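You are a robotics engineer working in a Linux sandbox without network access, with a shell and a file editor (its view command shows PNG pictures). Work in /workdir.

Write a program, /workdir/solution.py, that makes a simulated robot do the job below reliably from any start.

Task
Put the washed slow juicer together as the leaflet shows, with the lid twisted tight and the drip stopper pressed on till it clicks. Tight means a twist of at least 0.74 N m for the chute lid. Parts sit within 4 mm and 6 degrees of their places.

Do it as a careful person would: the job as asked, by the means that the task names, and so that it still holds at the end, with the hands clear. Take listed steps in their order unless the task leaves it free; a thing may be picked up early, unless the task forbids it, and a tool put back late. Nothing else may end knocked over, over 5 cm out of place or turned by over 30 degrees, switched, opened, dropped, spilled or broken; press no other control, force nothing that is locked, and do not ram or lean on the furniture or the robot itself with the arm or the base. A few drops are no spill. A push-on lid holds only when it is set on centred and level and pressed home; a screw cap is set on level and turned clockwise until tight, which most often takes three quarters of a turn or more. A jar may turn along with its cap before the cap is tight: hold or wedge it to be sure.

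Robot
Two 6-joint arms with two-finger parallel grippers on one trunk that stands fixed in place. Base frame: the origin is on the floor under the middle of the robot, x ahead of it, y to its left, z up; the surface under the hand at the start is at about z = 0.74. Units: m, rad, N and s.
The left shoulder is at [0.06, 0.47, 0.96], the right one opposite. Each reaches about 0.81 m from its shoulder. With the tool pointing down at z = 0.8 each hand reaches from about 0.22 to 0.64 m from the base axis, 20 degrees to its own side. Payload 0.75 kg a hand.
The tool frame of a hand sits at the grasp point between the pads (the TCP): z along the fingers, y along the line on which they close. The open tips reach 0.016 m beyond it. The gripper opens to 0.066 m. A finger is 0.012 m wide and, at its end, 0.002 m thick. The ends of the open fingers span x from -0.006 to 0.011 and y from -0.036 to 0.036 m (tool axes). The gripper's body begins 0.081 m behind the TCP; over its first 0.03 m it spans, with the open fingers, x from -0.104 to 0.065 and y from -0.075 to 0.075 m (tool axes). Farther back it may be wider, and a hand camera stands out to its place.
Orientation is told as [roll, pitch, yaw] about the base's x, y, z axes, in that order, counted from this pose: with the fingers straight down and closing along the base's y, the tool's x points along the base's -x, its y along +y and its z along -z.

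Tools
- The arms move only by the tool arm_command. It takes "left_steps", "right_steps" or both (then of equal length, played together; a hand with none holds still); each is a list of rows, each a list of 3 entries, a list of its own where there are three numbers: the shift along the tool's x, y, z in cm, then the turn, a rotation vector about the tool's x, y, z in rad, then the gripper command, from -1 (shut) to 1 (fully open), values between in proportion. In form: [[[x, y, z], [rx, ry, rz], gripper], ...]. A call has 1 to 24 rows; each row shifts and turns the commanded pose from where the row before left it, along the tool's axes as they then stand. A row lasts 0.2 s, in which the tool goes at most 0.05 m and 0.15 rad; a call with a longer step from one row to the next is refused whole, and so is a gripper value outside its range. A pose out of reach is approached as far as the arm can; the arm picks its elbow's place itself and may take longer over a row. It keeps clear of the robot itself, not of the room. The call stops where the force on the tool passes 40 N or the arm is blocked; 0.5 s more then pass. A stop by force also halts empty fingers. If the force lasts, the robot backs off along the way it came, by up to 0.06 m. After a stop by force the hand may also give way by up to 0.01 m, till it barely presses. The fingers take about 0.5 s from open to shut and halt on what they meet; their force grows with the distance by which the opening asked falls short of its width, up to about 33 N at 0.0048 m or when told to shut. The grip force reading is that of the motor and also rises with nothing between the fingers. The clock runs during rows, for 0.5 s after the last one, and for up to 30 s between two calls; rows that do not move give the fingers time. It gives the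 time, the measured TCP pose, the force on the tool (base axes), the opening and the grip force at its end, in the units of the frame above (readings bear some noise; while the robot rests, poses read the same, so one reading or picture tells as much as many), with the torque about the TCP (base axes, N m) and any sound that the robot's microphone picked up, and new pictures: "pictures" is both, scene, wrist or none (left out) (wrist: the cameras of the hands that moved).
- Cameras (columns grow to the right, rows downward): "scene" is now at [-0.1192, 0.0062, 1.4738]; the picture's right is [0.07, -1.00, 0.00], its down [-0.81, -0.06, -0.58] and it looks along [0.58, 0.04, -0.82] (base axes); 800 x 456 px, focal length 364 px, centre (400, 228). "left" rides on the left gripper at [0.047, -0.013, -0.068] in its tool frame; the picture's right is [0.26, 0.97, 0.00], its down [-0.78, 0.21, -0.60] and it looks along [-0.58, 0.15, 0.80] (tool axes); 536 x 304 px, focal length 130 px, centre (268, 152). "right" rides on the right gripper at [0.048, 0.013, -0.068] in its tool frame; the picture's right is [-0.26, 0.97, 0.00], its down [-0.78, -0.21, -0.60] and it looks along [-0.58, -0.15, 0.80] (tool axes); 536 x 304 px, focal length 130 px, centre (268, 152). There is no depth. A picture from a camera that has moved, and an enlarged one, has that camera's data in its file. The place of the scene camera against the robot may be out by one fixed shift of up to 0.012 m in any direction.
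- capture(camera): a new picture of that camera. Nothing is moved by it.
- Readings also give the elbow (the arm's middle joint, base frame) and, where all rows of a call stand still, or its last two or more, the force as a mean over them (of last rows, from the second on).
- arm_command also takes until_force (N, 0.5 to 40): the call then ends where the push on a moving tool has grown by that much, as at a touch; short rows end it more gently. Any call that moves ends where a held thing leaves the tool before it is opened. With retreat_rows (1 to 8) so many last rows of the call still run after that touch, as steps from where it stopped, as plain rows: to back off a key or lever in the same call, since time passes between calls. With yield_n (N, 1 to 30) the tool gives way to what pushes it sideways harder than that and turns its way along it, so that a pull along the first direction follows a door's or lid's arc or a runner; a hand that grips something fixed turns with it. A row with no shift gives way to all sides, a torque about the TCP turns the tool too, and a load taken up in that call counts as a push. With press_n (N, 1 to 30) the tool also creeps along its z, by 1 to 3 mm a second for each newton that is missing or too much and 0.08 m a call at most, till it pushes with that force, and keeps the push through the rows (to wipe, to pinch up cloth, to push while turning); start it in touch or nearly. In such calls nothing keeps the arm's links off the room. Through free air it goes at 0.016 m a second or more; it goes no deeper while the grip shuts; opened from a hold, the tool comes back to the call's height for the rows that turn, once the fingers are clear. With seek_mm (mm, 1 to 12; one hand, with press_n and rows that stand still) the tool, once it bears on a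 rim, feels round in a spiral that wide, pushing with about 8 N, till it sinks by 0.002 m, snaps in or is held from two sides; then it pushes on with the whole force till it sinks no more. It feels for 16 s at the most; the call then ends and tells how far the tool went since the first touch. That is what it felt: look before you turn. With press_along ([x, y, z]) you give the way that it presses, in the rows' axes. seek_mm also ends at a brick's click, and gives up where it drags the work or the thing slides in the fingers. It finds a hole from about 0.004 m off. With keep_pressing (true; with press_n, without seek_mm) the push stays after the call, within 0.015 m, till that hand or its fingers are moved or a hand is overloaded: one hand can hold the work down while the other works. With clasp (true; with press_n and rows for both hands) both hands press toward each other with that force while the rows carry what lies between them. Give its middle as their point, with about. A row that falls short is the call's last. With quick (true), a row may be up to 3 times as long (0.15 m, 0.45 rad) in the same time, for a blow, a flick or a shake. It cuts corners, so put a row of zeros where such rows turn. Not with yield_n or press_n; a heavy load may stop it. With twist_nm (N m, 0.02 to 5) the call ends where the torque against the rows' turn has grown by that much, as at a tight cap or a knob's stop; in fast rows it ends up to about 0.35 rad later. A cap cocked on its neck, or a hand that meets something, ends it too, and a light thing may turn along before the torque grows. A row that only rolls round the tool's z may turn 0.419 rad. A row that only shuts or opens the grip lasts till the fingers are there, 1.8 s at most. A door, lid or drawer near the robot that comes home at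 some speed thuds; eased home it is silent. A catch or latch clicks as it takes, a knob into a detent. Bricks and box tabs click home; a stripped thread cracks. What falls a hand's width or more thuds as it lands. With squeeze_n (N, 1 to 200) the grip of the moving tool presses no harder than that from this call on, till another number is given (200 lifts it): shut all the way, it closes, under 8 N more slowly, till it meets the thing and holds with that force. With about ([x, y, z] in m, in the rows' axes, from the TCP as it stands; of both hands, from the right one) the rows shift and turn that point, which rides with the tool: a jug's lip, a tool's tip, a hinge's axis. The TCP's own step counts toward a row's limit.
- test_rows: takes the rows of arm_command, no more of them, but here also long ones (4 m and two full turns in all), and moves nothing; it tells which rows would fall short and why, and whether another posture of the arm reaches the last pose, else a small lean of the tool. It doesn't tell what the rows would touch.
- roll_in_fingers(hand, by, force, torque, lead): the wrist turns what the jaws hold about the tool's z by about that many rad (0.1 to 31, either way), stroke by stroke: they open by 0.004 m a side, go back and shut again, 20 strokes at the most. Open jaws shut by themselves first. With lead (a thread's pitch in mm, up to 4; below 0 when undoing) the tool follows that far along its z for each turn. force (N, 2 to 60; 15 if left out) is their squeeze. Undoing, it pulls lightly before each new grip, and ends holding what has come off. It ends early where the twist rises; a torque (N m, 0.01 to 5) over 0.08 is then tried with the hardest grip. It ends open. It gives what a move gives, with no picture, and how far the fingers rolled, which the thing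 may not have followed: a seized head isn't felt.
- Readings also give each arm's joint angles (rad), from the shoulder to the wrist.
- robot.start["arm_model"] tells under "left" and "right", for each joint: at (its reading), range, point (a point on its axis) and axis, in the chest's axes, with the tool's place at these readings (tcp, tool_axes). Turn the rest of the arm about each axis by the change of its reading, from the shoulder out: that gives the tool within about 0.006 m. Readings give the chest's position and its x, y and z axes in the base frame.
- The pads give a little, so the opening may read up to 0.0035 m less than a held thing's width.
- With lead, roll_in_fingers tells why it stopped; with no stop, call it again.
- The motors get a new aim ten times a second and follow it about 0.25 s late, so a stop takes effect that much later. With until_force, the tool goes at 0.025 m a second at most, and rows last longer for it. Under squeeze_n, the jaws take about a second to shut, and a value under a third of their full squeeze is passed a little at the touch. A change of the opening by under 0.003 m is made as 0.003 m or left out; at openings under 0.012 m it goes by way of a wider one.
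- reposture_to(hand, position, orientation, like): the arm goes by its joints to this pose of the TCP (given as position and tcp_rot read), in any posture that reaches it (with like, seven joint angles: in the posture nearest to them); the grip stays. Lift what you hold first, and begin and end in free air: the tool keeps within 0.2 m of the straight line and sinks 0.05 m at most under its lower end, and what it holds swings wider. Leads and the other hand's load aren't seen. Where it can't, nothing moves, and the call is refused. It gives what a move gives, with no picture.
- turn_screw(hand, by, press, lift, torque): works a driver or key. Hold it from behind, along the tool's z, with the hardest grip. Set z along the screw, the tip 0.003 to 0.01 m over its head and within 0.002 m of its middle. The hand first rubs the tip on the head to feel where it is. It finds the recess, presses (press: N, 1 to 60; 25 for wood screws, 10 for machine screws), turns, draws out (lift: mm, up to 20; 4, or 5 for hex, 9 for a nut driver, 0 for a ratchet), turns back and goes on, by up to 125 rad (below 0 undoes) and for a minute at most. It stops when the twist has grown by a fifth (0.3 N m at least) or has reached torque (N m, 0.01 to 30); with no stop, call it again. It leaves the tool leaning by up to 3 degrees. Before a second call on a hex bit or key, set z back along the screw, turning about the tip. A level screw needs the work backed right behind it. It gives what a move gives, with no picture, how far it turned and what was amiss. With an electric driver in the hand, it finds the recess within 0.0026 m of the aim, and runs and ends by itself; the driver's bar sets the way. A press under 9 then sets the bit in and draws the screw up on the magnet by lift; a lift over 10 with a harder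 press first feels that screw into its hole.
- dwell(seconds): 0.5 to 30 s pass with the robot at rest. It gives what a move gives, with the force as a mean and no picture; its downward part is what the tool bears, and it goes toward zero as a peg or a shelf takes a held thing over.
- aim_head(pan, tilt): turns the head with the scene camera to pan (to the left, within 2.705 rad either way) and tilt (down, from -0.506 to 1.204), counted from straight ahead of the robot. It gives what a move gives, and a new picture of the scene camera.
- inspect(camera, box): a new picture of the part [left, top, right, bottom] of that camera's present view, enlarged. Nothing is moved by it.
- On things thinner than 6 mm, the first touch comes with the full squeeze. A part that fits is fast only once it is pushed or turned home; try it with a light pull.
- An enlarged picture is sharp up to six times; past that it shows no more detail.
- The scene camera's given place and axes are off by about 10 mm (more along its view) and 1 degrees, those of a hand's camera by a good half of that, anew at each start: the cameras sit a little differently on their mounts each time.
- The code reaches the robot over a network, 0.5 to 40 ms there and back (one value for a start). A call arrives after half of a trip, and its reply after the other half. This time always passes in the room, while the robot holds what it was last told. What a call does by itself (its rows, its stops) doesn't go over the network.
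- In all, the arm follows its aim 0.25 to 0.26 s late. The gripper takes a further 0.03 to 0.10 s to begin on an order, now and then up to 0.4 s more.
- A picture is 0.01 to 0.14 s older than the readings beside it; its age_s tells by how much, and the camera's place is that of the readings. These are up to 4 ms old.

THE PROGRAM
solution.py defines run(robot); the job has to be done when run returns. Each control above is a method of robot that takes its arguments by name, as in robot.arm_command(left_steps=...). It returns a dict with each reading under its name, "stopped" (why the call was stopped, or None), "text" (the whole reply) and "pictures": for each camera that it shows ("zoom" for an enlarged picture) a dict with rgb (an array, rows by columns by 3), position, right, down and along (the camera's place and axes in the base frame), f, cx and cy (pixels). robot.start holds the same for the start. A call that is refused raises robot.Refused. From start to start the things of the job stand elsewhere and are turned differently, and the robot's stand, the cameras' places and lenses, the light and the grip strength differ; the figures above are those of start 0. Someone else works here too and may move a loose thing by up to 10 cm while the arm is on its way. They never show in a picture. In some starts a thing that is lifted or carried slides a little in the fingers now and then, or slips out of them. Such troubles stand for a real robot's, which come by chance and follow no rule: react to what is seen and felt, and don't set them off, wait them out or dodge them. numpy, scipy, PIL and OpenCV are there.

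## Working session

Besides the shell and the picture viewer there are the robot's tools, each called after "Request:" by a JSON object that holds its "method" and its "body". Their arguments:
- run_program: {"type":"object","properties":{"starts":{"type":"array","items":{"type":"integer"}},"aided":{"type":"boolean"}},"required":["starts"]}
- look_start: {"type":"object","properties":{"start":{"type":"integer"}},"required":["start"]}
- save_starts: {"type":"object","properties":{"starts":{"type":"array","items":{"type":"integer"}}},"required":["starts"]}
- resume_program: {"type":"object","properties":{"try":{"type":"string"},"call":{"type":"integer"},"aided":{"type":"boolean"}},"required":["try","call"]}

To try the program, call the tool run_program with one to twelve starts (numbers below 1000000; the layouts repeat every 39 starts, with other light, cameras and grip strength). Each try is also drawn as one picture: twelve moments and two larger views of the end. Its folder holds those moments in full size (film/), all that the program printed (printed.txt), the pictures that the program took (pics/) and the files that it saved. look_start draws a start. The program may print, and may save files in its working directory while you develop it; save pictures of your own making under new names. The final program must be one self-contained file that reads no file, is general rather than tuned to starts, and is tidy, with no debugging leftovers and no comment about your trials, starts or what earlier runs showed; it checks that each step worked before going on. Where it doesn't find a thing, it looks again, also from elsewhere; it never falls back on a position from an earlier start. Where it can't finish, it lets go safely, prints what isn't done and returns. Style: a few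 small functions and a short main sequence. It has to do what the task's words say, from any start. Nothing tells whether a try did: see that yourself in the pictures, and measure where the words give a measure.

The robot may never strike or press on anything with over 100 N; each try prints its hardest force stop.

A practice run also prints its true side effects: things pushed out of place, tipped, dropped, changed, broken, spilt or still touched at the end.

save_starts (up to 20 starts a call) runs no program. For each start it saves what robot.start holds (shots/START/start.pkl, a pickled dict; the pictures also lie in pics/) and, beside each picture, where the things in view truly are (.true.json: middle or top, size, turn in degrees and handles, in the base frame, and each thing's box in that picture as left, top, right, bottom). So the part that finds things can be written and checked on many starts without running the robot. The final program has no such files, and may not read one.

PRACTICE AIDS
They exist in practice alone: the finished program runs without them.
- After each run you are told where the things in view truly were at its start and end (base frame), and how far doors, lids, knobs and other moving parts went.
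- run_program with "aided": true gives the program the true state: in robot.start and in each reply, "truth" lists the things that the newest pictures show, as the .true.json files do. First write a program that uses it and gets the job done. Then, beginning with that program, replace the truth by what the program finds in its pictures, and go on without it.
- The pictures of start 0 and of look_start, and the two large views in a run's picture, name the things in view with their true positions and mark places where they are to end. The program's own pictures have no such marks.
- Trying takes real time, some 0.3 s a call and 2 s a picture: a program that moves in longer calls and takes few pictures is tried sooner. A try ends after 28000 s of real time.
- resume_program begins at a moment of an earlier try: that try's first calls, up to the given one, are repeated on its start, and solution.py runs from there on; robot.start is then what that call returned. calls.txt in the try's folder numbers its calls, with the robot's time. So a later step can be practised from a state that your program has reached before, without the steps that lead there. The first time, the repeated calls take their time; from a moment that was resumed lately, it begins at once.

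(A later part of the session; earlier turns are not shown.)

```bash
cd /workdir; cat src/f_plan.py; cat dev/hooks.py dev/main_log.py dev/build.py
```

```text
# ---------------------------------------------------------------- planning grasps and ways

# A grip closes on a width at a height of the part, this far (depth) beyond the TCP and this far (low) towards the
# fingers' lower edge. With a radius it pinches the wall. Soft parts are held gently.
Grip = collections.namedtuple("Grip", "height width depth leans radius slope cost low soft", defaults=[0] * 5)
Hold = collections.namedtuple("Hold", "grip pose away cost")
Plan = collections.namedtuple("Plan", "cost arm hold take put drop")
LOW, HIGH, ANY = range(10, 56, 6), range(30, 76, 5), range(10, 89, 6)
CUP = [Grip(64, 58, 3, ANY), Grip(76, 3, 8, range(5, 36, 6), 27.5, cost=5)]
GRIPS = {
    "pot": CUP,
    "beaker": CUP,
    "sieve": [Grip(22, 58, 11, LOW)],
    "drum": [Grip(67, 3.4, 5, LOW, 57.5, 4.4)],
    "seal": [Grip(6.5, 30, 12.5, range(6, 50, 2), low=2, soft=True)],
    "stopper": [Grip(12, 22, 10.5, ANY, soft=True)],
    "cage": [Grip(61.5, 4, 11, LOW, 52)],
    "basket": [Grip(62.5, 3.4, 11, LOW, 46.7, 4.4)],
    "auger": [Grip(67, 17.8, 8, range(15, 81, 5))],
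    "lid": [Grip(55, 51, 2, HIGH)],
    "hopper": [Grip(41.5, 3.2, 11, HIGH, 50.4)],
    "pusher": [Grip(80, 29, 6, range(30, 91, 5))],
}
FINGERTIPS = [Grip(0, 0, 16, LOW, low=4.5)]
CHUTE_FOOT = [Grip(16 + 5.9 * math.sin(a * DEG) + 11 * math.cos(a * DEG), 51, 5, [a]) for a in range(15, 61, 5)]

# The steps of the leaflet. A part's place is on another part, at a seat. On the way down the hand halts to look and
# correct: so high, so far back, to within so much. Where the fingers don't fit beside it, a part may slide the last bit.
# Flipped, the hand has its camera on top, from where it sees the shaft through the seal.
Place = collections.namedtuple("Place", "on seat halts slide spare flips", defaults=(0, 2.5, (0, 1)))
PLACES = {
    "pot": Place("base", (*PULP, 12.2), [(24, 0, 5), (10, 0, 1.8)]),
    "beaker": Place("base", (*JUICE, 12.2), [(24, 0, 5), (10, 0, 1.8)]),
    "sieve": Place("beaker", (0, 0, 70.5), [(32, 0, 5), (18, 0, 2)]),
    "drum": Place("base", (0, 0, 121.3), [(75, 0, 3), (45, 0, 2), (12, 0, 1.5)]),
    "stopper": Place("drum", (*PEG, 25), [(28, 0, 4), (11.5, 0, 1)]),
    "seal": Place("base", (0, 0, 125.5), [(88, 25, 6), (56, 6, 4), (36, 0, 0.8)], 55, 1.2, [1]),
    "cage": Place("drum", (0, 0, 4.2), [(88, 0, 4), (45, 0, 2)], 28),
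    "basket": Place("drum", (0, 0, 4.2), [(88, 0, 3), (45, 0, 1.8)], 28),
    "auger": Place("base", (0, 0, 134.5), [(78, 0, 4), (29, 0, 1.3)], 20),
    "lid": Place("drum", (0, 0, 67), [(36, 0, 5), (17, 0, 1.3)]),
    "hopper": Place("lid", (0, 0, 62), [(32, 0, 5), (18, 0, 1.3)]),
    "pusher": Place("hopper", (0, 0, -35), [(92, 22, 6), (56, 0, 1.8)], 20),
}
ON_TABLE = Place(None, None, [(30, 0, 15)])
PAD = 3  # the middle of the pads, in mm along the tool's x
STANDOFF = 60 * MM
ROOMY = 25 * MM
ROUND = spin(Z, np.arange(0, 360, 12) * DEG)


class Room:
    """What stands in an arm's way, as a cloud of points. Farther out than edge, nothing is known."""

    def __init__(self, arm, bodies, edge):
        self.arm, self.edge = arm, edge
        self.points = np.concatenate([apply(body.T, piece.surface((3 if body.name in SHAPES else 15) * MM))
                                      for body in bodies for piece in body.shape])
        self.tree = cKDTree(self.points)

    def gap_of(self, block, T, floor=TABLE):
        near = self.points[self.tree.query_ball_point(apply(T, block.middle), block.size + ROOMY)]
        corners = apply(T, block.corners)
        return min(block.distance(apply(inv(T), near)).min(initial=ROOMY),
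                   corners[:, 2].min() - floor, self.edge - corners[:, 0].max())

    def gap(self, T, opening, load=None):
        """The least room round the hand at a tool pose; what is far from the tips counts as larger."""
        arm = self.arm
        gaps = [self.gap_of(block, T) - 5 * MM for block in arm.hand.shape]
        gaps.append(self.gap_of(arm.fore.shape[0], arm.links(arm.joints(T))[1]) - 5 * MM)
        for finger, side in zip(arm.fingers, (1, -1)):
            at = T @ pose((0, side * opening / 2, 0))
            gaps += [self.gap_of(finger.shape[0], at, floor=0), self.gap_of(finger.shape[1], at) - MM]
        if load:
            gaps.append(self.gap_of(hull_of(load.name), T @ load.local))
        return min(gaps)


@functools.cache
def hull_of(name):
    points = np.concatenate([piece.surface(3 * MM) for piece in SHAPES[name]])
    directions = np.concatenate([ring(1, z, 1) for z in (-3, -0.2, 0.2, 3)])
    return Block(points[np.unique((points @ directions.T).argmax(0))] / MM)


def wide(grip):
    """The opening on the way to a part."""
    return min(OPEN, (grip.width + 20) * MM)


def loose(grip):
    """The opening that lets a part go."""
    return min(OPEN, (grip.width + (3 if grip.soft else 8)) * MM)


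def backed_off(T, hold, by=STANDOFF):
    return T @ pose(by * hold.away)


def holds(grips, headings=(0,), flips=(0, 1)):
    """The tool poses that these grips allow, in the part's own frame."""
    for grip in grips:
        for heading, side, lean, flip in itertools.product(headings, (1, -1) if grip.radius else (0,), grip.leans, flips):
            T = (spin(Z, heading * DEG) @ pose((0, side * grip.radius * MM, grip.height * MM))
                 @ spin(X, -side * grip.slope * DEG) @ spin(Y, -lean * DEG) @ DOWN @ spin(Z, flip * np.pi)
                 @ pose((-(PAD + grip.low * (1 - 2 * flip)) * MM, 0, -grip.depth * MM)))
            yield Hold(grip, T, T[2, :3] if grip.radius else -UP, grip.cost + flip / 2 + lean / (15 if grip.radius else 30))


def crowding(gap):
    return 6 * max(1 - gap / 0.015, 0) ** 2 if gap > 2 * MM else np.inf


def taking(room, hold, T):
    return crowding(min(room.gap(backed_off(T, hold, by), wide(hold.grip)) for by in (0, 0.02, STANDOFF))), 0


def halted(T, height, back=0, *_):
    """The tool's pose at a halt: so many mm above its end, and so many back towards the wrist."""
    return T + np.pad((height * UP - back * unit(T[..., :3, 2] * [1, 1, 0]))[..., None] * MM,
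                      [(0, 0)] * (T.ndim - 2) + [(0, 1), (3, 0)])


def putting(room, hold, T, place):
    """The cost of setting a part down with the tool at T, and the height in mm from which it must slide home."""
    drop, opening = 0, loose(hold.grip)
    while (gap := room.gap(halted(T, drop), opening)) < place.spare * MM:
        drop += max(1, place.spare - gap / MM)
        if drop > place.slide:
            return np.inf, 0
    gaps = [gap, room.gap(backed_off(halted(T, drop), hold, 0.02), opening)]
    gaps += [room.gap(halted(T, *halt), opening) for halt in place.halts if halt[0] > drop]
    return crowding(min(gaps) + 8 * MM * (place.slide > 0 and min(gaps) > MM)) + drop / 3, drop


def cheapest(poses, strains, judge, most=np.inf):
    best = (np.inf, None, 0)
    for k in np.argsort(strains):
        if strains[k] >= min(best[0] - 0.3, strains.min() + most):
            break
        cost, drop = judge(poses[k])
        if strains[k] + cost < best[0]:
            best = (strains[k] + cost, poses[k], drop)
    return best


def plan_move(rooms, name, here, there, place):
    """The best way to take a part from here to there in one grasp, or None."""
    turns, headings = (ROUND[:1], range(0, 360, 12)) if name == "drum" else (ROUND, [0])
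    options = []
    for room, hold in itertools.product(rooms, holds(GRIPS[name], headings, place.flips)):
        takes, puts, strain = here @ turns @ hold.pose, there @ turns @ hold.pose, room.arm.strain
        at_put = strain(np.array([backed_off(puts, hold), *(halted(puts, *halt) for halt in place.halts)])).max(0)
        at_take = strain(np.array([takes, halted(takes, 40), backed_off(takes, hold)])).max(0)
        options.append((hold.cost + at_take.min() + at_put.min(), room, hold, takes, at_take, puts, at_put))
    best = Plan(np.inf, *[None] * 5)
    for bound, room, hold, takes, at_take, puts, at_put in sorted(options, key=lambda option: option[0]):
        if bound >= best.cost - 0.3:
            break
        put_cost, put, drop = cheapest(puts, at_put, lambda T: putting(room, hold, T, place), best.cost - bound)
        if hold.cost + put_cost + at_take.min() < best.cost:
            take_cost, take, _ = cheapest(takes, at_take, lambda T: taking(room, hold, T))
            if hold.cost + put_cost + take_cost < best.cost:
                best = Plan(hold.cost + put_cost + take_cost, room.arm, hold, take, put, drop)
    return best if best.arm else None


def plan_touch(rooms, grips, point, sweep=(0,)):
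    """The best arm and hold to work at a point, with the tool's poses while it turns there through a sweep."""
    best = Plan(np.inf, *[None] * 5)
    for room, hold in itertools.product(rooms, holds(grips)):
        strokes = pose(point) @ ROUND[:, None] @ spin(Z, np.array(sweep)) @ hold.pose
        strains = room.arm.strain(np.array([strokes, backed_off(strokes, hold, 0.04)])).max((0, 2)) + hold.cost
        strains[np.ptp(room.arm.joints(strokes), axis=1).max(1) > 2.5] = np.inf
        if strains.min() < best.cost:
            opening = wide(hold.grip) if hold.grip.width else 0
            cost, stroke, _ = cheapest(strokes, strains, lambda poses: (
                crowding(min(room.gap(T, opening) for T in poses[::2]) + 2 * MM), 0))
            if cost < best.cost:
                best = Plan(cost, room.arm, hold, stroke, None, 0)
    if not best.arm:
        raise Trouble("neither hand gets there")
    return best


def raised(arm, q, by):
    """The same tool pose higher up, drawn in as far as the reach asks."""
    T = shifted(arm.links(q)[2], by * UP)
    wrist = arm.wrist(T)
    excess = np.linalg.norm(wrist[:2]) - math.sqrt(max(REACH ** 2 - wrist[2] ** 2, 0.01))
    return arm.joints(shifted(T, -max(excess, 0) * unit(wrist * [1, 1, 0]))).clip(LOWEST, HIGHEST) if by else q


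def plan_way(room, goal):
    """Joint readings that lead the hand, and what it holds, clear of everything to a goal."""
    arm = room.arm
    ends = arm.links(np.array([arm.q, goal]))[2]
    opening = max(arm.width, 0 if arm.held else arm.opening)
    at_ends = np.array([room.gap(T, opening, arm.held) for T in ends])

    @functools.cache
    def clear(a, b, care):
        for T in RANDOM.permutation(arm.links(np.linspace(a, b, 3 + int(np.abs(np.subtract(a, b)).sum() / 0.1)))[2]):
            away = np.linalg.norm((ends - T)[:, :3, 3], axis=1)
            if room.gap(T, opening, arm.held) < min(0.018 * care, *(at_ends - 1.5 * MM / care + 0.1 * care * away)):
                return False
        return True

    up, down = ([raised(arm, q, by) for by in (0, 0.03, 0.07, 0.12, 0.2, 0.3)] for q in (arm.q, goal))
    ways = [(up[:a + 1], down[b::-1]) for a, b in sorted(itertools.product(range(6), repeat=2), key=sum)]
    detours = [(a + [(raised(arm, (a[-1] + b[0]) / 2, 0.1) + RANDOM.normal(0, 0.4, 6)).clip(LOWEST, HIGHEST)], b)
               for a, b in ways * 2]
    for care, tries in ((1, ways), (0.5, ways), (0.5, detours), (0.25, ways + detours)):
        for a, b in tries:
            way = [tuple(q) for q in a + b]
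            if all(clear(a, b, care) for a, b in zip(way, way[1:])):
                return np.array(way[1:])
    raise Trouble(f"the {arm.name} arm finds no free way")
# ---------------------------------------------------------------- development only
import os, pickle, sys, time, traceback
np.set_printoptions(precision=1, suppress=True, linewidth=200)
NAMES={'juicer motor base':'base','juice beaker':'beaker','pulp pot':'pot','froth sieve':'sieve','juicer drum':'drum','shaft seal':'seal','wiper cage':'cage','strainer basket':'basket','juicer auger':'auger','fruit hopper':'hopper','fruit pusher':'pusher','drip stopper':'stopper','chute lid':'lid'}
OFF=dict(drum=(-.002,.0112,0),base=(0,.024,0))
class Traced:
    def __init__(s,robot):
        s.robot=robot; s.start=robot.start; s.Refused=robot.Refused; s.n=0; s.truth={}; s.t=0; s.cost=collections.Counter(); s.cnt=collections.Counter(); s.note(robot.start); s.f=open('log.txt','w'); s.raw=open('raw.txt','w')
    def note(s,r):
        s.t=r.get('time',s.t)
        for t in r.get('truth',[]):
            if t['name'] in NAMES: s.truth[NAMES[t['name']]]=t
    def __getattr__(s,k):
        def call(**a):
            t0=time.time(); r=getattr(s.robot,k)(**a); s.cost[k+a.get('camera','')]+=time.time()-t0; s.cnt[k+a.get('camera','')]+=1; s.n+=1; s.note(r); s.last=r
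            print(s.n,k,{x:(y if 'steps' not in x else len(y)) for x,y in a.items()},'\n',r['text'],file=s.raw,flush=True)
            extra=[l for l in r['text'].split('\n') if l and not l.startswith(('time','left','right','chest','head pan'))]
            if k!='inspect' and extra: log('   !',k,' | '.join(extra)[:300])
            return r
        return call
def log(*a): print('%d %.0fs'%(TR.n,TR.t),*a,file=TR.f,flush=True)
def tr(name):
    t=TR.truth.get(name); return t and '%.0f %.0f z%.0f..%.0f t%s y%.0f'%(*np.array(t['centre'][:2])*1e3,*(np.array(t['foot_top_z'])-.74)*1e3,t['tilt'],t['yaw'])
def est(p):
    return '%s %.1f %.1f z%.1f t%.1f y%.0f'%(p.name,*apply(p.T,np.r_[0,0,hull_of(p.name).middle[2]]-OFF.get(p.name,(0,0,0)))[:2]*1e3,(p.p[2]-.74)*1e3,lean_of(p.T)/DEG,yaw_of(p.T)/DEG)
def overlay(view,bodies):
    im=view.rgb.copy()
    for b in bodies:
        p,t=view.outline(b,bodies,7)
        if not len(p): continue
        uv=view.project(p); d=view.misses(uv,view.normals(p,t))[1]
        for (u,v),e in zip(uv,d): cv2.circle(im,(int(u*16),int(v*16)),14,(0,255,0) if e<1.3 else (255,0,255),-1,cv2.LINE_AA,4)
    return im
_fit=fit
def fit(sights,free,search=True):
    before={f:f.local for f in free}; t0=time.process_time(); shares,doubt=_fit(sights,free,search)
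    if len(sights)<=3 and not QUIET and sights[0][0].size[0]<1000 and search:
        log('  fit',' '.join('%s:%.2f'%(b.name[:4] or 'f',v) for b,v in shares.items()),'|',' '.join('%s %s'%(f.name or 'hand',untwist(inv(before[f])@f.local)/([MM]*3+[DEG]*3)) for f in free),'%.1fs'%(time.process_time()-t0))
        ims=[overlay(v,b) for v,b in sights]; H=max(i.shape[0] for i in ims)
        im=np.hstack([cv2.resize(i,(i.shape[1]*H//i.shape[0],H)) for i in ims]); cv2.imwrite('fit%03d.jpg'%TR.n,im[...,::-1],[1,85])
        for f in free:
            if f.name and TR.truth: log('     ',est(f),'| true',tr(f.name))
    return shares,doubt
QUIET=False
def _wrap(name):
    f=getattr(Arm,name)
    def g(self,*a,**k):
        n=TR.n; target=a[-1] if name=='glide' else a[0]
        try: return f(self,*a,**k)
        finally:
          d=target[:3,3]-self.hand.p
          if TR.n>n: log('  '+name,self.name[0],'x%d'%(TR.n-n),'miss',d*1e3,'%.1fdeg'%(np.linalg.norm(untwist(inv(self.hand.T)@target)[3:])/DEG),'F',np.array(self.reply[self.name+'_contact_force']),'Mz',self.reply[self.name+'_moment'][2],'w%.1f'%(self.width*1e3))
    setattr(Arm,name,g)
_wrap('glide'); _wrap('trim')
_plan=plan_move
def plan_move(rooms,name,*a):
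    t0=time.process_time(); p=_plan(rooms,name,*a)
    log('PLAN',name,p and '%s lean %.0f flip %d pinch %d cost %.1f drop %.0f'%(p.arm.name,180-lean_of(p.hold.pose)/DEG,p.hold.pose[2,0]>0,p.hold.grip.radius>0,p.cost,p.drop),'%.1fs'%(time.process_time()-t0)); return p
def save_state(scene,tag):
    S=dict(n=TR.n,head=scene.head.local,lens={k:dict(v,rgb=np.broadcast_to(np.uint8(0),v['rgb'].shape[:2]+(0,))) for k,v in scene.lenses.items()},truth=TR.truth,parts={k:p.T for k,p in scene.parts.items()},parents={k:p.parent.name for k,p in scene.parts.items() if p.parent},
      arms=[{k:getattr(a,k) for k in('error','doubt','lead','opening','q')}|dict(cam=a.camera.local) for a in scene.arms])
def load_state(robot,path):
    S=pickle.load(open(path,'rb')); robot.start=dict(robot.start,pictures=S['lens']); scene=Scene(robot); scene.head.local=S['head']; TR.truth={**S['truth'],**TR.truth}
    scene.parts={k:Frame(T,shape=SHAPES[k],name=k) for k,T in S['parts'].items()}
    for k,v in S.get('parents',{}).items(): scene.parts[k].attach(scene.parts[v])
    for a,d in zip(scene.arms,S['arms']):
        a.camera.local=d.pop('cam'); vars(a).update(d); a.pose_bodies()
    TR.n=S['n']; return scene
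def true_pose(n):
    t=TR.truth[n]; return pose(np.r_[t['centre'][:2],.74])@spin(Z,t['yaw']*DEG)@pose(OFF.get(n,(0,0,0)))
def find_state(robot,tag=None):
    import glob
    q=np.r_[[Arm(types_ns(robot),n,k).q for n,k in(('left',1),('right',-1))]]
    best=min((np.abs(np.array([a['q'] for a in pickle.load(open(f,'rb'))['arms']])-q).max()-1e-9*int(f.split('/')[3][:3]),f) for f in glob.glob('/workdir/runs/*/state_%s.pkl'%(tag or '*')))
    log('state',best); return best[1]
def types_ns(robot):
    import types,pickle
    st=dict(robot.start); st['pictures']=pickle.load(open('/workdir/shots/0/start.pkl','rb'))['pictures']; return types.SimpleNamespace(start=st)

def _trace(owner,name,show=lambda a,r:''):
    f=globals()[name] if owner is None else getattr(owner,name)
    def g(*a,**k):
        t0=time.process_time()
        try: r=f(*a,**k)
        except Exception as e:
            if not getattr(e,'logged',0): e.logged=1; log('TROUBLE in',name,type(e).__name__,e)
            raise
        log('-',name,show(a,r),'%.1fs'%(time.process_time()-t0)); return r
    globals().__setitem__(name,g) if owner is None else setattr(owner,name,g)
_trace(Scene,'find',lambda a,r:'%s %s %s | true %s'%(a[2],r,r and est(a[0].parts[a[2]]),tr(a[2])))
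_mount=Scene.calibrate_mount
def _m(self,arm,views):
    global QUIET
    QUIET=True; g=arm.camera.local; _mount(self,arm,views); cv2.imwrite('mount_%s.jpg'%arm.name,np.hstack([overlay(v,arm.fingers) for v in views])[...,::-1]); QUIET=False; log('mount',arm.name,untwist(inv(g)@arm.camera.local)/([MM]*3+[DEG]*3))
Scene.calibrate_mount=_m
_trace(Scene,'lose',lambda a,r:a[1].name)
_trace(None,'plan_touch',lambda a,r:'%s lean %.0f cost %.1f'%(r.arm.name,180-lean_of(r.hold.pose)/DEG,r.cost))
_trace(None,'line_up',lambda a,r:'%s %s misfit %s'%(a[1].arm.held.name,a[3:],misfit(a[1].arm.held,a[2])))
_trace(None,'grasp',lambda a,r:'w%.1f g%s'%(a[0].width*1e3,a[0].reply[a[0].name+'_grip_force']))
_trace(None,'take_stock',lambda a,r:'%s misfit %s | true %s | base %s true %s'%(a[1],misfit(a[0].parts[a[1]],a[0].seat(a[1])),tr(a[1]),est(a[0].parts['base']),tr('base')))
_trace(None,'turn_lid',lambda a,r:str(r))
for _n in 'pick_up set_down put_aside press_stopper tap_seal twist_lid look_around clear_hands plan_part'.split(): _trace(None,_n)
def _bear(self,q,n,f=Arm.bear_down):
    f(self,q,n); log('  bear',n,'F',np.array(self.reply[self.name+'_contact_force']),'M',self.reply[self.name+'_moment'],'dz %.1f'%(1e3*(self.hand.p[2]-self.links(q)[2][2,3])))
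Arm.bear_down=_bear
_run,_fit_part,_survey,_cal,_Scene=run,fit_part,survey,Scene.calibrate_head,Scene
def fit_part(scene,name):
    if TODO and name not in TODO or name in SKIP: return
    save_state(scene,name); _fit_part(scene,name); log('DONE',name,misfit(scene.parts[name],scene.seat(name)),'| true',tr(name))
def cal(scene):
    global QUIET
    log('found',list(scene.parts)); h=scene.head.local; _cal(scene); QUIET=False; log('head',untwist(inv(h)@scene.head.local)/([MM]*3+[DEG]*3))
    for p in scene.parts.values(): log(est(p),'| true',tr(p.name))
Scene.calibrate_head=cal
SKIP=[]
def run(robot):
    global TR,QUIET,Scene,survey
    TR=robot=Traced(robot); QUIET=not RESUME
    try:
        if RESUME:
            path=find_state(robot,RESUME); scene=load_state(robot,path); Scene=lambda r:scene; survey=lambda s:None
            SKIP.extend(list(PLACES)[:list(PLACES).index(RESUME)])
        _run(robot)
        if robot.start.get('truth'): robot.inspect(camera='scene',box=[250,80,560,257]); log('END',' | '.join(n+' '+str(tr(n)) for n in SHAPES))
        log('cpu %.0f'%time.process_time())
    except Exception:
        log(traceback.format_exc()); print(traceback.format_exc()[-600:])
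import sys,glob
# build.py [main-file [resume-state [parts,...]]]
a=sys.argv[1:]
s='\n\n'.join(open(f).read().rstrip('\n')+'\n' for f in sorted(glob.glob('/workdir/src/*.py')))
if a:
    s+='\n\n'+open('/workdir/dev/hooks.py').read()+'\nRESUME=%r\nTODO=%r\n'%(a[1] if len(a)>1 and a[1]!='-' else None,a[2].split(',') if len(a)>2 else None)+open('/workdir/dev/%s.py'%a[0]).read()
open('/workdir/solution.py','w').write(s); compile(s,'s','exec')
```

```bash
cd /workdir; cat src/_head.py src/a_geom.py src/b_shape.py src/c_vision.py; cat dev/drumhead2.py dev/squash3.py dev/fake.py
```

```text
"""Put the slow juicer together in the order of its leaflet.

Every part is known by its shape. Shapes are fitted to the edges in the pictures of the head camera and of
the hand cameras, which tells where the parts are, where the hands truly are, and how a part sits in the
fingers. Grasps are leant outward, since the juicer stands beyond the reach of a hand that points down.
"""
import collections
import contextlib
import functools
import itertools
import math

import cv2
import numpy as np
from scipy.linalg import block_diag
from scipy.spatial import ConvexHull, cKDTree
from scipy.spatial.transform import Rotation

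cv2.setNumThreads(1)
RANDOM = np.random.default_rng(0)
# ---------------------------------------------------------------- geometry

MM = 1e-3
DEG = np.pi / 180
X, Y, Z = range(3)
UP = np.array([0.0, 0.0, 1.0])
TABLE = 0.74


def turn(vector):
    return cv2.Rodrigues(np.asarray(vector, float))[0]


def turn_vector(R):
    return Rotation.from_matrix(R).as_rotvec()


def spin(axis, angle):
    """Poses turned about x, y or z by one angle or by many."""
    T = np.tile(np.eye(4), np.shape(angle) + (1, 1))
    i, j = (axis + 1) % 3, (axis + 2) % 3
    T[..., i, i] = T[..., j, j] = np.cos(angle)
    T[..., j, i], T[..., i, j] = np.sin(angle), -np.sin(angle)
    return T


def pose(p=(0, 0, 0), R=np.eye(3)):
    T = np.eye(4)
    T[:3, :3], T[:3, 3] = R, p
    return T


def inv(T):
    return pose(-T[:3, :3].T @ T[:3, 3], T[:3, :3].T)


def apply(T, points):
    return np.asarray(points) @ T[:3, :3].T + T[:3, 3]


def twist(d):
    return pose(d[:3], turn(d[3:]))


def untwist(T):
    return np.r_[T[:3, 3], turn_vector(T[:3, :3])]


def shifted(T, by):
    return pose(by) @ T


def unit(v):
    return v / (np.linalg.norm(v, axis=-1, keepdims=True) + 1e-12)


def wrap(a):
    return (a + np.pi) % (2 * np.pi) - np.pi


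def yaw_of(T):
    return math.atan2(T[1, 0] - T[0, 1], T[0, 0] + T[1, 1])


def lean_of(T):
    return math.acos(np.clip(T[2, 2], -1, 1))


def between(A, B, share):
    return pose(A[:3, 3] + share * (B - A)[:3, 3], A[:3, :3] @ turn(share * untwist(inv(A) @ B)[3:]))


def spread(mm, degrees):
    """The covariance of a pose, from its spreads along and about the three axes."""
    return np.diag(np.r_[np.ones(3) * mm * MM, np.ones(3) * degrees * DEG] ** 2 + 1e-14)


class Frame:
    """A pose relative to a parent frame; it may carry a shape."""

    def __init__(self, local=np.eye(4), parent=None, shape=(), name=""):
        self.local, self.parent, self.shape, self.name = local.copy(), parent, shape, name

    @property
    def T(self):
        return self.parent.T @ self.local if self.parent else self.local

    @property
    def p(self):
        return self.T[:3, 3]

    def chain(self):
        return [self] + (self.parent.chain() if self.parent else [])

    def attach(self, parent):
        self.local, self.parent = (inv(parent.T) @ self.T if parent else self.T), parent
# ---------------------------------------------------------------- shapes

class Lathe:
    """A turned surface. Profile in mm as r, z; a third entry marks a corner that shows only in outline."""

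    def __init__(self, profile, at=(0, 0), shown=True, clear=False):
        self.rz = np.array([v[:2] for v in profile], float) * MM
        self.sharp = [len(v) == 2 for v in profile]
        self.at, self.shown, self.clear = np.r_[at, 0] * MM, shown, clear

    @functools.cache
    def surface(self, spacing):
        stops = [np.linspace(a, b, 1 + int(np.linalg.norm(b - a) / spacing), endpoint=False)
                 for a, b in zip(self.rz, self.rz[1:])]
        return np.concatenate([ring(r, z, spacing) for r, z in np.concatenate(stops + [self.rz[-1:]])]) + self.at

    def edges(self, eye, spacing):
        """Points and tangents of the rims and of the outlines as seen from eye."""
        eye = eye - self.at
        points, tangents = [], []
        if not self.shown:
            return points, tangents
        slopes = np.diff(self.rz, axis=0)
        for k, (r, z) in enumerate(self.rz):
            rim = ring(r, z, spacing)
            if r and not self.sharp[k]:
                outward = (rim[:, :2] @ eye[:2]) / r - r
                facing = [dz * outward > dr * (eye[2] - z) for dr, dz in slopes[max(k - 1, 0):k + 1]]
                rim = rim[facing[0] != facing[-1]]
            if r:
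                points.append(rim), tangents.append(unit(np.cross(UP, rim)))
        for (r0, z0), (r1, z1) in zip(self.rz, self.rz[1:]):
            if abs(z1 - z0) < 2 * spacing:
                continue
            cosine = (r0 + (r1 - r0) * (eye[2] - z0) / (z1 - z0)) / (math.hypot(*eye[:2]) + 1e-9)
            if abs(cosine) < 1:
                for a in math.atan2(eye[1], eye[0]) + np.array([1, -1]) * math.acos(cosine):
                    p, t = line_points(*apply(spin(Z, a), [(r0, 0, z0), (r1, 0, z1)]), spacing)
                    points.append(p), tangents.append(t)
        return [p + self.at for p in points], tangents

    def hides(self, eye, points):
        """Which points lie behind this surface."""
        if self.clear:
            return np.zeros(len(points), bool)
        x = (points - self.at)[:, None]
        d = unit(eye - points)[:, None]
        (r0, z0), (dr, dz) = self.rz[:-1].T, np.diff(self.rz, axis=0).T
        k0, k1 = r0 * dz + dr * (x[..., 2] - z0), dr * d[..., 2]
        a = dz ** 2 * (d[..., :2] ** 2).sum(-1) - k1 ** 2
        b = dz ** 2 * (d * x)[..., :2].sum(-1) - k0 * k1
        square = b * b - a * (dz ** 2 * (x[..., :2] ** 2).sum(-1) - k0 ** 2)
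        hidden = np.zeros(len(points), bool)
        for sign in (1, -1):
            t = (-b + sign * np.sqrt(np.maximum(square, 0))) / (a + 1e-30)
            hit = x + t[..., None] * d
            r, z = np.hypot(hit[..., 0], hit[..., 1]) - r0, hit[..., 2] - z0
            s = (r * dr + z * dz) / (dr * dr + dz * dz)
            on = np.hypot(r - s * dr, z - s * dz) < 0.02 * MM
            hidden |= (on & (s >= 0) & (s <= 1) & (t > 0.8 * MM)).any(1)
        return hidden


class Block:
    """A convex body: its corners in mm, grown all round by a radius. Only its outline counts as an edge."""

    def __init__(self, corners, radius=0, shown=True, clear=False):
        self.corners, self.radius = np.array(corners, float) * MM, radius * MM
        self.shown, self.clear = shown, clear
        hull = ConvexHull(self.corners)
        self.planes, self.faces = hull.equations, self.corners[hull.simplices]
        self.sides = np.unique(self.planes.round(6), axis=0)
        self.middle = (self.corners.min(0) + self.corners.max(0)) / 2
        self.size = np.linalg.norm(self.corners - self.middle, axis=1).max()
        self.seams = np.array([(a, b, *np.delete(hull.simplices[a], k))
                               for a, row in enumerate(hull.neighbors) for k, b in enumerate(row) if a < b])

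    @functools.cache
    def surface(self, spacing):
        points = []
        for (a, b, c), plane in zip(self.faces, self.planes):
            n = 1 + int(max(np.linalg.norm([b - a, c - b, a - c], axis=1)) / spacing)
            i, j = np.tril_indices(n + 1)
            points.append(a + np.outer(i / n, b - a) + np.outer(j / n, c - b) + self.radius * plane[:3])
        points = np.concatenate(points)
        return points[np.unique(np.rint(points / spacing), axis=0, return_index=True)[1]]

    def distance(self, points):
        return (self.sides[:, :3] @ points.T + self.sides[:, 3:]).max(0) - self.radius

    def edges(self, eye, spacing):
        facing = self.planes @ np.r_[eye, 1] > 0
        points, tangents = [], []
        for a, b, i, j in self.seams if self.shown else ():
            if facing[a] != facing[b] and np.linalg.norm(self.corners[i] - self.corners[j]) > spacing:
                p, t = line_points(self.corners[i], self.corners[j], spacing)
                out = unit(np.cross(t[0], p[0] - eye))
                points.append(p + out * self.radius * np.sign(out @ (p[0] - self.corners.mean(0))))
                tangents.append(t)
        return points, tangents

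    def hides(self, eye, points):
        if self.clear:
            return np.zeros(len(points), bool)
        out = points @ self.planes[:, :3].T + self.planes[:, 3] + 0.3 * MM - 0.7 * self.radius
        rate = (eye - points) @ self.planes[:, :3].T + 1e-12
        t = -out / rate
        return np.where(rate < 0, t, 0).max(1).clip(0) < np.where(rate > 0, t, 1).min(1).clip(None, 1)


class Squashed:
    """A hollow rubber piece as it looks between fingers that close along a direction."""

    def __init__(self, piece, across):
        self.piece, self.surface = piece, piece.surface
        self.stretch = 1.04 * np.eye(3) - 0.1 * np.outer(across, across)
        self.back = np.linalg.inv(self.stretch)

    def edges(self, eye, spacing):
        points, tangents = self.piece.edges(eye @ self.back, spacing)
        return [p @ self.stretch for p in points], [unit(t @ self.stretch) for t in tangents]

    def hides(self, eye, points):
        return self.piece.hides(eye @ self.back, points @ self.back)


def ring(r, z, spacing):
    a = np.linspace(0, 2 * np.pi, max(12, int(2 * np.pi * r / spacing)), endpoint=False)
    return np.c_[r * np.cos(a), r * np.sin(a), np.full(len(a), z)]


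def line_points(a, b, spacing):
    n = max(2, int(np.linalg.norm(b - a) / spacing))
    return a + np.outer((np.arange(n) + 0.5) / n, b - a), np.tile(unit(b - a), (n, 1))


def box(x, y, z):
    return [(a, b, c) for a in x for b in y for c in z]


def spoke(angle, corners):
    """Corners given along x, turned to point at this many degrees."""
    return apply(spin(Z, angle * DEG), corners)


def mirrored(corners):
    return [(s * x, y, z) for x, y, z in corners for s in (1, -1)]
# ---------------------------------------------------------------- fitting shapes to pictures

BINS = 12  # edge directions told apart
TRUST = 0.5  # weight of one edge point, since neighbours err together


class View:
    """A picture, the frame of its camera, and for each pixel and direction the nearest edge."""

    def __init__(self, picture, camera, blockers=(), columns=(0, None)):
        self.rgb, self.f = picture["rgb"][:, slice(*columns)].copy(), picture["f"]
        self.centre = np.array([picture["cx"] - columns[0], picture["cy"]]) - 0.5
        self.size = np.array(self.rgb.shape[1::-1])
        self.camera, self.blockers = camera, list(blockers)
        self.find_edges()

    def find_edges(self):
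        image = cv2.GaussianBlur(self.rgb.astype(np.float32), (0, 0), 0.9)
        gx, gy = (cv2.Scharr(image, -1, k, 1 - k, scale=1 / 32) for k in (1, 0))
        xx, yy, xy = (gx * gx).sum(2), (gy * gy).sum(2), (gx * gy).sum(2)
        strength = np.sqrt(np.hypot(xx - yy, 2 * xy) / 3)
        angle = np.arctan2(2 * xy, xx - yy) / 2
        v, u = np.indices(strength.shape, np.float32)
        c, s = np.cos(angle), np.sin(angle)
        ahead, behind = (cv2.remap(strength, u + k * c, v + k * s, cv2.INTER_LINEAR) for k in (1, -1))
        aside = np.minimum(*(cv2.remap(strength, u + k * c, v + k * s, cv2.INTER_LINEAR) for k in (3, -3)))
        gain = 11 / np.sqrt(image.mean(2) + 12)
        crisp = gain * (strength - aside) / max(1.0, 1.8 * np.percentile((gain * strength)[::3, ::3], 40))
        edge = (strength >= ahead) & (strength > behind) & (crisp > 1)
        edge[:2], edge[-2:], edge[:, :2], edge[:, -2:] = False, False, False, False
        offset = (ahead - behind) / (2 * (2 * strength - ahead - behind) + 1e-6)
        self.nearest, self.first = np.zeros((BINS,) + edge.shape, np.uint16), np.zeros(BINS, int)
        found, count = [np.array([[-1e4, -1e4, 0]], np.float32)], 0
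        for k in range(BINS):
            mine = edge & (np.abs(wrap(2 * (angle - k * np.pi / BINS))) < 2 * 16 * DEG)
            if mine.any():
                self.nearest[k], self.first[k] = cv2.distanceTransformWithLabels(
                    (~mine).astype(np.uint8), cv2.DIST_L2, 5, labelType=cv2.DIST_LABEL_PIXEL)[1], count
                found.append(np.c_[u[mine] + offset[mine] * c[mine], v[mine] + offset[mine] * s[mine],
                                   np.clip(crisp[mine] / 2.5, 0, 1)])
                count += mine.sum()
        self.found = np.concatenate(found).astype(np.float32)

    def project(self, points):
        x = apply(inv(self.camera.T), points)
        return self.f * x[..., :2] / np.maximum(x[..., 2:], 1e-3) + self.centre

    def inside(self, uv, margin=3):
        return ((uv > margin) & (uv < self.size - 1 - margin)).all(-1)

    def misses(self, uv, normal):
        """For model points: the way to the nearest like edge along the normal, its distance and strength."""
        k = np.rint(np.arctan2(normal[..., 1], normal[..., 0]) * BINS / np.pi).astype(int) % BINS
        pixel = np.clip(np.rint(uv), 0, self.size - 1).astype(int)
        hit = self.found[self.first[k] + self.nearest[k, pixel[..., 1], pixel[..., 0]]]
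        du, dv = hit[..., 0] - uv[..., 0], hit[..., 1] - uv[..., 1]
        across = du * normal[..., 0] + dv * normal[..., 1]
        along = np.maximum(np.abs(dv * normal[..., 0] - du * normal[..., 1]) - 1.5, 0)
        return across, np.hypot(across, along), hit[..., 2]

    def outline(self, body, others=(), step=5.0, alone=False):
        """The visible edge points of a body in the world, with their tangents."""
        T, eye = body.T, self.camera.p
        spacing = step * max(np.linalg.norm(eye - T[:3, 3]), 0.08) / self.f
        pieces = [piece.edges(apply(inv(T), eye), spacing) for piece in body.shape]
        points, tangents = (np.concatenate([np.zeros((0, 3))] + [p for piece in pieces for p in piece[k]])
                            for k in (0, 1))
        points, tangents = apply(T, points), tangents @ T[:3, :3].T
        keep = self.inside(self.project(points)) & ((points - eye) @ self.camera.T[:3, 2] > 0.02)
        points, tangents = points[keep], tangents[keep]
        for other in [body] if alone else dict.fromkeys([body, *others, *self.blockers]):
            back = inv(other.T)
            for piece in other.shape:
                keep = ~piece.hides(apply(back, eye), apply(back, points))
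                points, tangents = points[keep], tangents[keep]
        return points, tangents

    def normals(self, points, tangents):
        t = unit(self.project(points + 1e-4 * tangents) - self.project(points))
        return np.stack([t[..., 1], -t[..., 0]], -1)


class Contour:
    """The edge points of some bodies in one view, and how they move with the free frames."""

    def __init__(self, view, bodies, free):
        uv, normal, motion, self.owner = [], [], [], []
        camera = view.camera.T
        for body in bodies:
            points, tangents = view.outline(body, bodies)
            x = apply(inv(camera), points)
            lens = np.zeros((len(x), 2, 3))
            lens[:, 0, 0] = lens[:, 1, 1] = 1
            lens[:, :, 2] = -x[:, :2] / x[:, 2:]
            lens = lens @ camera[:3, :3].T * (view.f / x[:, 2])[:, None, None]
            columns = []
            for frame in free:
                sign = (frame in body.chain()) - (frame in view.camera.chain())
                axes = sign * frame.T[:3, :3]
                swing = np.cross(axes.T[None], (points - frame.p)[:, None]).transpose(0, 2, 1)
                columns += [lens @ axes, lens @ swing]
            uv.append(view.project(points)), normal.append(view.normals(points, tangents))
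            motion.append(np.concatenate(columns, 2))
            self.owner += [body] * len(points)
        self.view, self.uv, self.normal, self.motion = view, *map(np.concatenate, (uv, normal, motion))

    def misses(self, changes, every=1):
        motion = self.motion[::every]
        moved = (changes @ motion.reshape(-1, motion.shape[2]).T).reshape(len(changes), -1, 2)
        return self.view.misses(self.uv[::every] + moved, self.normal[::every])


def agreement(distance, strength, scale):
    return strength / (1 + (distance / scale) ** 2) ** 2


def descend(contours, changes, prior, offset, scales):
    """Robust Gauss-Newton steps from many starting points at once. Returns the best end and its information."""
    rows = np.concatenate([np.einsum("ni,nik->nk", c.normal, c.motion) for c in contours])
    for scale in scales:
        across, distance, strength = (np.concatenate(v, 1) for v in zip(*(c.misses(changes) for c in contours)))
        weight = agreement(distance, strength, scale)
        weighted = rows.T[None] * (TRUST * weight / scale ** 2)[:, None]
        information = weighted @ rows + prior
        pull = (weighted @ across[..., None])[..., 0] - (changes + offset) @ prior
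        changes = changes + np.linalg.solve(information, pull[..., None])[..., 0]
    score = weight.sum(1) - 1.5 * (((changes + offset) @ prior) * (changes + offset)).sum(1)
    return changes[score.argmax()], information[score.argmax()]


def fit(sights, free, search=True):
    """Move the free frames (frame: covariance along its axes) until the bodies match the pictures.
    sights lists (view, bodies). Returns the share of each body's edges that was found, and the covariance left."""
    covariance = block_diag(*free.values())
    prior = np.linalg.inv(covariance)
    before = {frame: frame.local for frame in free}
    for scales in ([8, 6, 4, 4, 3, 2, 2, 1.5], [3, 2, 2, 1.5, 1.5], [1.5, 1.2, 1.2])[0 if search else 1:]:
        contours = [c for c in (Contour(view, bodies, free) for view, bodies in sights if bodies) if len(c.uv)]
        count = sum(len(c.uv) for c in contours)
        if count < 12:
            return collections.defaultdict(float), covariance
        offset = np.concatenate([untwist(inv(before[frame]) @ frame.local) for frame in free])
        changes = np.zeros((1, len(prior)))
        if scales[0] > 3:
            tries = RANDOM.normal(size=(3000, len(prior))) @ np.linalg.cholesky(covariance).T
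            tries *= RANDOM.uniform(0.3, 1.4, (len(tries), 1))
            score = np.concatenate([sum(agreement(*c.misses(some, 1 + count // 250)[1:], 8).sum(1) for c in contours)
                                    for some in np.split(tries, 10)])
            changes = np.r_[changes, tries[np.argsort(-score)[:30]]]
        best, information = descend(contours, changes, prior, offset, scales)
        for frame, change in zip(free, best.reshape(-1, 6)):
            frame.local = frame.local @ twist(change)
    found = collections.defaultdict(list)
    for c in contours:
        for body, near in zip(c.owner, c.misses(best[None])[1][0] < 1.3):
            found[body].append(near)
    shares = {body: sum(near) / max(len(near), 20) for body, near in found.items()}
    return collections.defaultdict(float, shares), np.linalg.inv(information)


def camera_pose(picture):
    u, _, v = np.linalg.svd(np.c_[picture["right"], picture["down"], picture["along"]])
    return pose(picture["position"], u @ v)
from picsof import *
runs=[os.path.basename(r) for r in sorted(glob.glob('/workdir/runs/019_*')+glob.glob('/workdir/runs/018_start[37]')+glob.glob('/workdir/runs/017_start[08]'))]
for run in runs:
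  f=sorted(glob.glob(f'/workdir/runs/{run}/state_*.pkl'),key=lambda f:pickle.load(open(f,'rb'))['n'])[0]
  S=pickle.load(open(f,'rb')); C=calls(run); head=Frame(S['head']); out=[]
  for name in ('drum','base'):
    drum=Frame(S['parts'][name],shape=SHAPES[name],name=name); best=None
    for n in range(3,19):
        if C[n]['kind']=='inspect' and 'scene' in C[n]['args']:
            P=picture(C[n]); x=apply(inv(head.T),drum.p+.04*UP); uv=P['f']*x[:2]/x[2]+[P['cx'],P['cy']]
            d=np.linalg.norm(uv-[400,228])
            if n>5 and (best is None or d<best[0]): best=(d,n,P)
    v=View(best[2],head); t0=time.time()
    A=np.arange(0,360,4)+2; sc=[]
    for T in pose(drum.p+[.001,.001,0])@spin(Z,A*DEG):
        p,t=v.outline(Frame(T,shape=drum.shape),step=9,alone=True); sc.append((agreement(*v.misses(v.project(p),v.normals(p,t))[1:],6)-.3).sum())
    sc=np.array(sc); k=sc.argmax(); far=np.abs(wrap((A-A[k])*DEG))>15*DEG
    out.append('%s err %.0f best %.0f second %.0f median %.0f %.1fs'%(name,wrap((A[k]-S['truth'][name]['yaw'])*DEG)/DEG,sc[k],sc[far].max(),np.median(sc),time.time()-t0))
  print(run,' | '.join(out))
exec(open('squash.py').read().split('for s in map')[0])
D=[]
for s in (16,19,9,14,11,1,10,6,12):
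    run=f'019_start{s}'; C=calls(run); L=open(f'/workdir/runs/{run}/log.txt').read().split('STATE seal')[1].split('\n')
    k=[i for i,l in enumerate(L) if '- grasp' in l][0]
    hand='left' if 'glide l' in L[k+1] else 'right'
    j=min(j for j in range(k,k+9) if '      seal' in L[j]); m=int(L[j].split()[0]); w=L[j].split()
    S=pickle.load(open(f'/workdir/runs/{run}/state_seal.pkl','rb'))
    st=pickle.load(open('/workdir/shots/0/start.pkl','rb')); arm=Arm(types.SimpleNamespace(start=st),hand,1 if hand=='left' else -1); d=S['arms'][hand=='right']
    arm.camera.local=d['cam']; arm.error=d['error']; T,width,force=reading(C,m,hand); arm.q=arm.joints(T,np.zeros(15)); arm.width=width; arm.pose_bodies()
    D.append((arm,View(picture(C[m-1]),arm.camera,arm.fingers)))
def test(prof,b=.905):
    SHAPES['seal']=[Lathe(prof)]; R=[]
    for arm,v in D:
        c=apply(arm.hand.T,np.array([1,0,12.5])*MM)-.0065*UP
        seal=Frame(pose(c),name='seal'); across=unit(arm.hand.T[:3,1]*[1,1,0]); fwd=unit(np.cross(across,UP)); fwd*=np.sign(fwd@arm.hand.T[:3,2])
        seal.shape=squash(across,1,b,1)
        for k in range(2): sh=fit([(v,[seal])],{seal:spread(np.array([2,2,2]),np.array([4,4,0]))},k==0)[0]
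        p,t=v.outline(seal,step=3); e=v.misses(v.project(p),v.normals(p,t))
        R.append(np.r_[sh[seal],agreement(e[1],1,1.2).mean(),np.array([fwd,across*arm.side,UP])@(seal.p-c)*1e3,np.array([fwd,across*arm.side])@seal.T[:3,2]/DEG])
    R=np.array(R); return 'mean %s sd %s'%(R.mean(0),R.std(0)[2:])
print('old',test([(7.6, 0.2), (8.1, 0, 0), (15, 0), (15, 8.9, 0), (14, 10, 0), (7.6, 10), (7.6, 0.2, 0)]))
for r in (7.5,7.7):
  for lo,hi in ((0,10),(1,10),(1,9),(1.5,8.5),(2,10)):
    for c in (0.01,1.1):
        print(r,lo,hi,c,test([(r,lo),(r+lo+.01,0,0),(15-c,0,0),(15,c),(15,8.9,0),(14,10,0),(r+10.01-hi,10,0),(r,hi),(r,lo,0)]),flush=True)
# runs solution.py against a kinematic stand-in (no pictures) to catch plain errors
import sys,pickle,json,types,os; sys.path.insert(0,'/workdir/dev'); import util, numpy as np
from scipy.spatial.transform import Rotation as Rot
os.makedirs('/tmp/fake'+sys.argv[1],exist_ok=True); os.chdir('/tmp/fake'+sys.argv[1])
G={}; exec(compile(open('/workdir/solution.py').read(),'solution.py','exec'),G)
class Robot:
    Refused=ValueError
    def __init__(s,st):
        s.start=pickle.load(open(f'/workdir/shots/{st}/start.pkl','rb')); s.start['truth']=json.load(open(f'/workdir/shots/{st}/pics/000_scene.true.json'))['things']
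        s.r={k:v for k,v in s.start.items() if k not in('pictures',)}; s.start['text']='';s.r.update(text='',stopped=None); s.w=0; s.A={}; s.cmd={}
    def arm_command(s,**k):
        for h in('left','right'):
            if h+'_steps' in k:
                A=s.A.setdefault(h,G['Arm'](s,h,1 if h=='left' else -1)); p,R=s.cmd.get(h) or util.pose(s.r,h); assert len(k[h+'_steps'])<=24
                for d,v,g in k[h+'_steps']:
                    assert np.linalg.norm(d)<=5 and np.linalg.norm(v)<=.15,(d,v)
                    p=p+R@np.array(d)/100; R=R@util.rv2R(v); s.r['time']+=.2
                    aim=A.joints(G['pose'](p,R)); A.q=A.q.clip(aim-G['SLACK'],aim+G['SLACK'])
                s.cmd[h]=p,R; T=A.links(A.q)[2]; p,R=T[:3,3],T[:3,:3]
                s.r[h+'_position']=p; s.r[h+'_tcp_rot']=Rot.from_matrix(R@util.D).as_euler('xyz'); s.r[h+'_grip_width']=max((g+1)*.033,s.w if g==-1 else 0)
        s.r['time']+=.5
        s.r['text']='heard: snap'
        s.r['stopped']=None
        if 'twist_nm' in k:
            s.tw=getattr(s,'tw',0)+1; s.r['stopped']='twist' if s.tw>2 else None
        if s.r['stopped']: s.cmd={}
        return dict(s.r)
    def aim_head(s,**k): return dict(s.r,pictures=s.start['pictures'])
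    def inspect(s,camera,box): return dict(s.r,pictures={'zoom':s.start['pictures'][camera]})
for st in sys.argv[1:]:
    rb=Robot(st)
    G['fit']=G['_fit']=lambda sights,free,search=True:(G['collections'].defaultdict(lambda:1.,{0:1.}),np.eye(6*len(free))*1e-6)
    G['View'].find_edges=lambda s:None; G['overlay']=lambda v,b:v.rgb
    G['shows']=lambda s,p:True; G['has_gone']=lambda v,p:False
    def fa(scene):
        for n in G['SHAPES']: scene.parts[n]=G['Frame'](G['true_pose'](n),shape=G['SHAPES'][n],name=n)
    G['Scene'].find_all=fa
    g=G.setdefault('_grasp',G['grasp'])
    def grasp(arm,part): rb.w=arm.hold.grip.width/1e3; g(arm,part)
    G['grasp']=grasp
    G['run'](rb); print(st,'time',round(rb.r['time']),'calls',G['TR'].n,[l.strip() for l in open('log.txt') if 'TROUBLE' in l])
```

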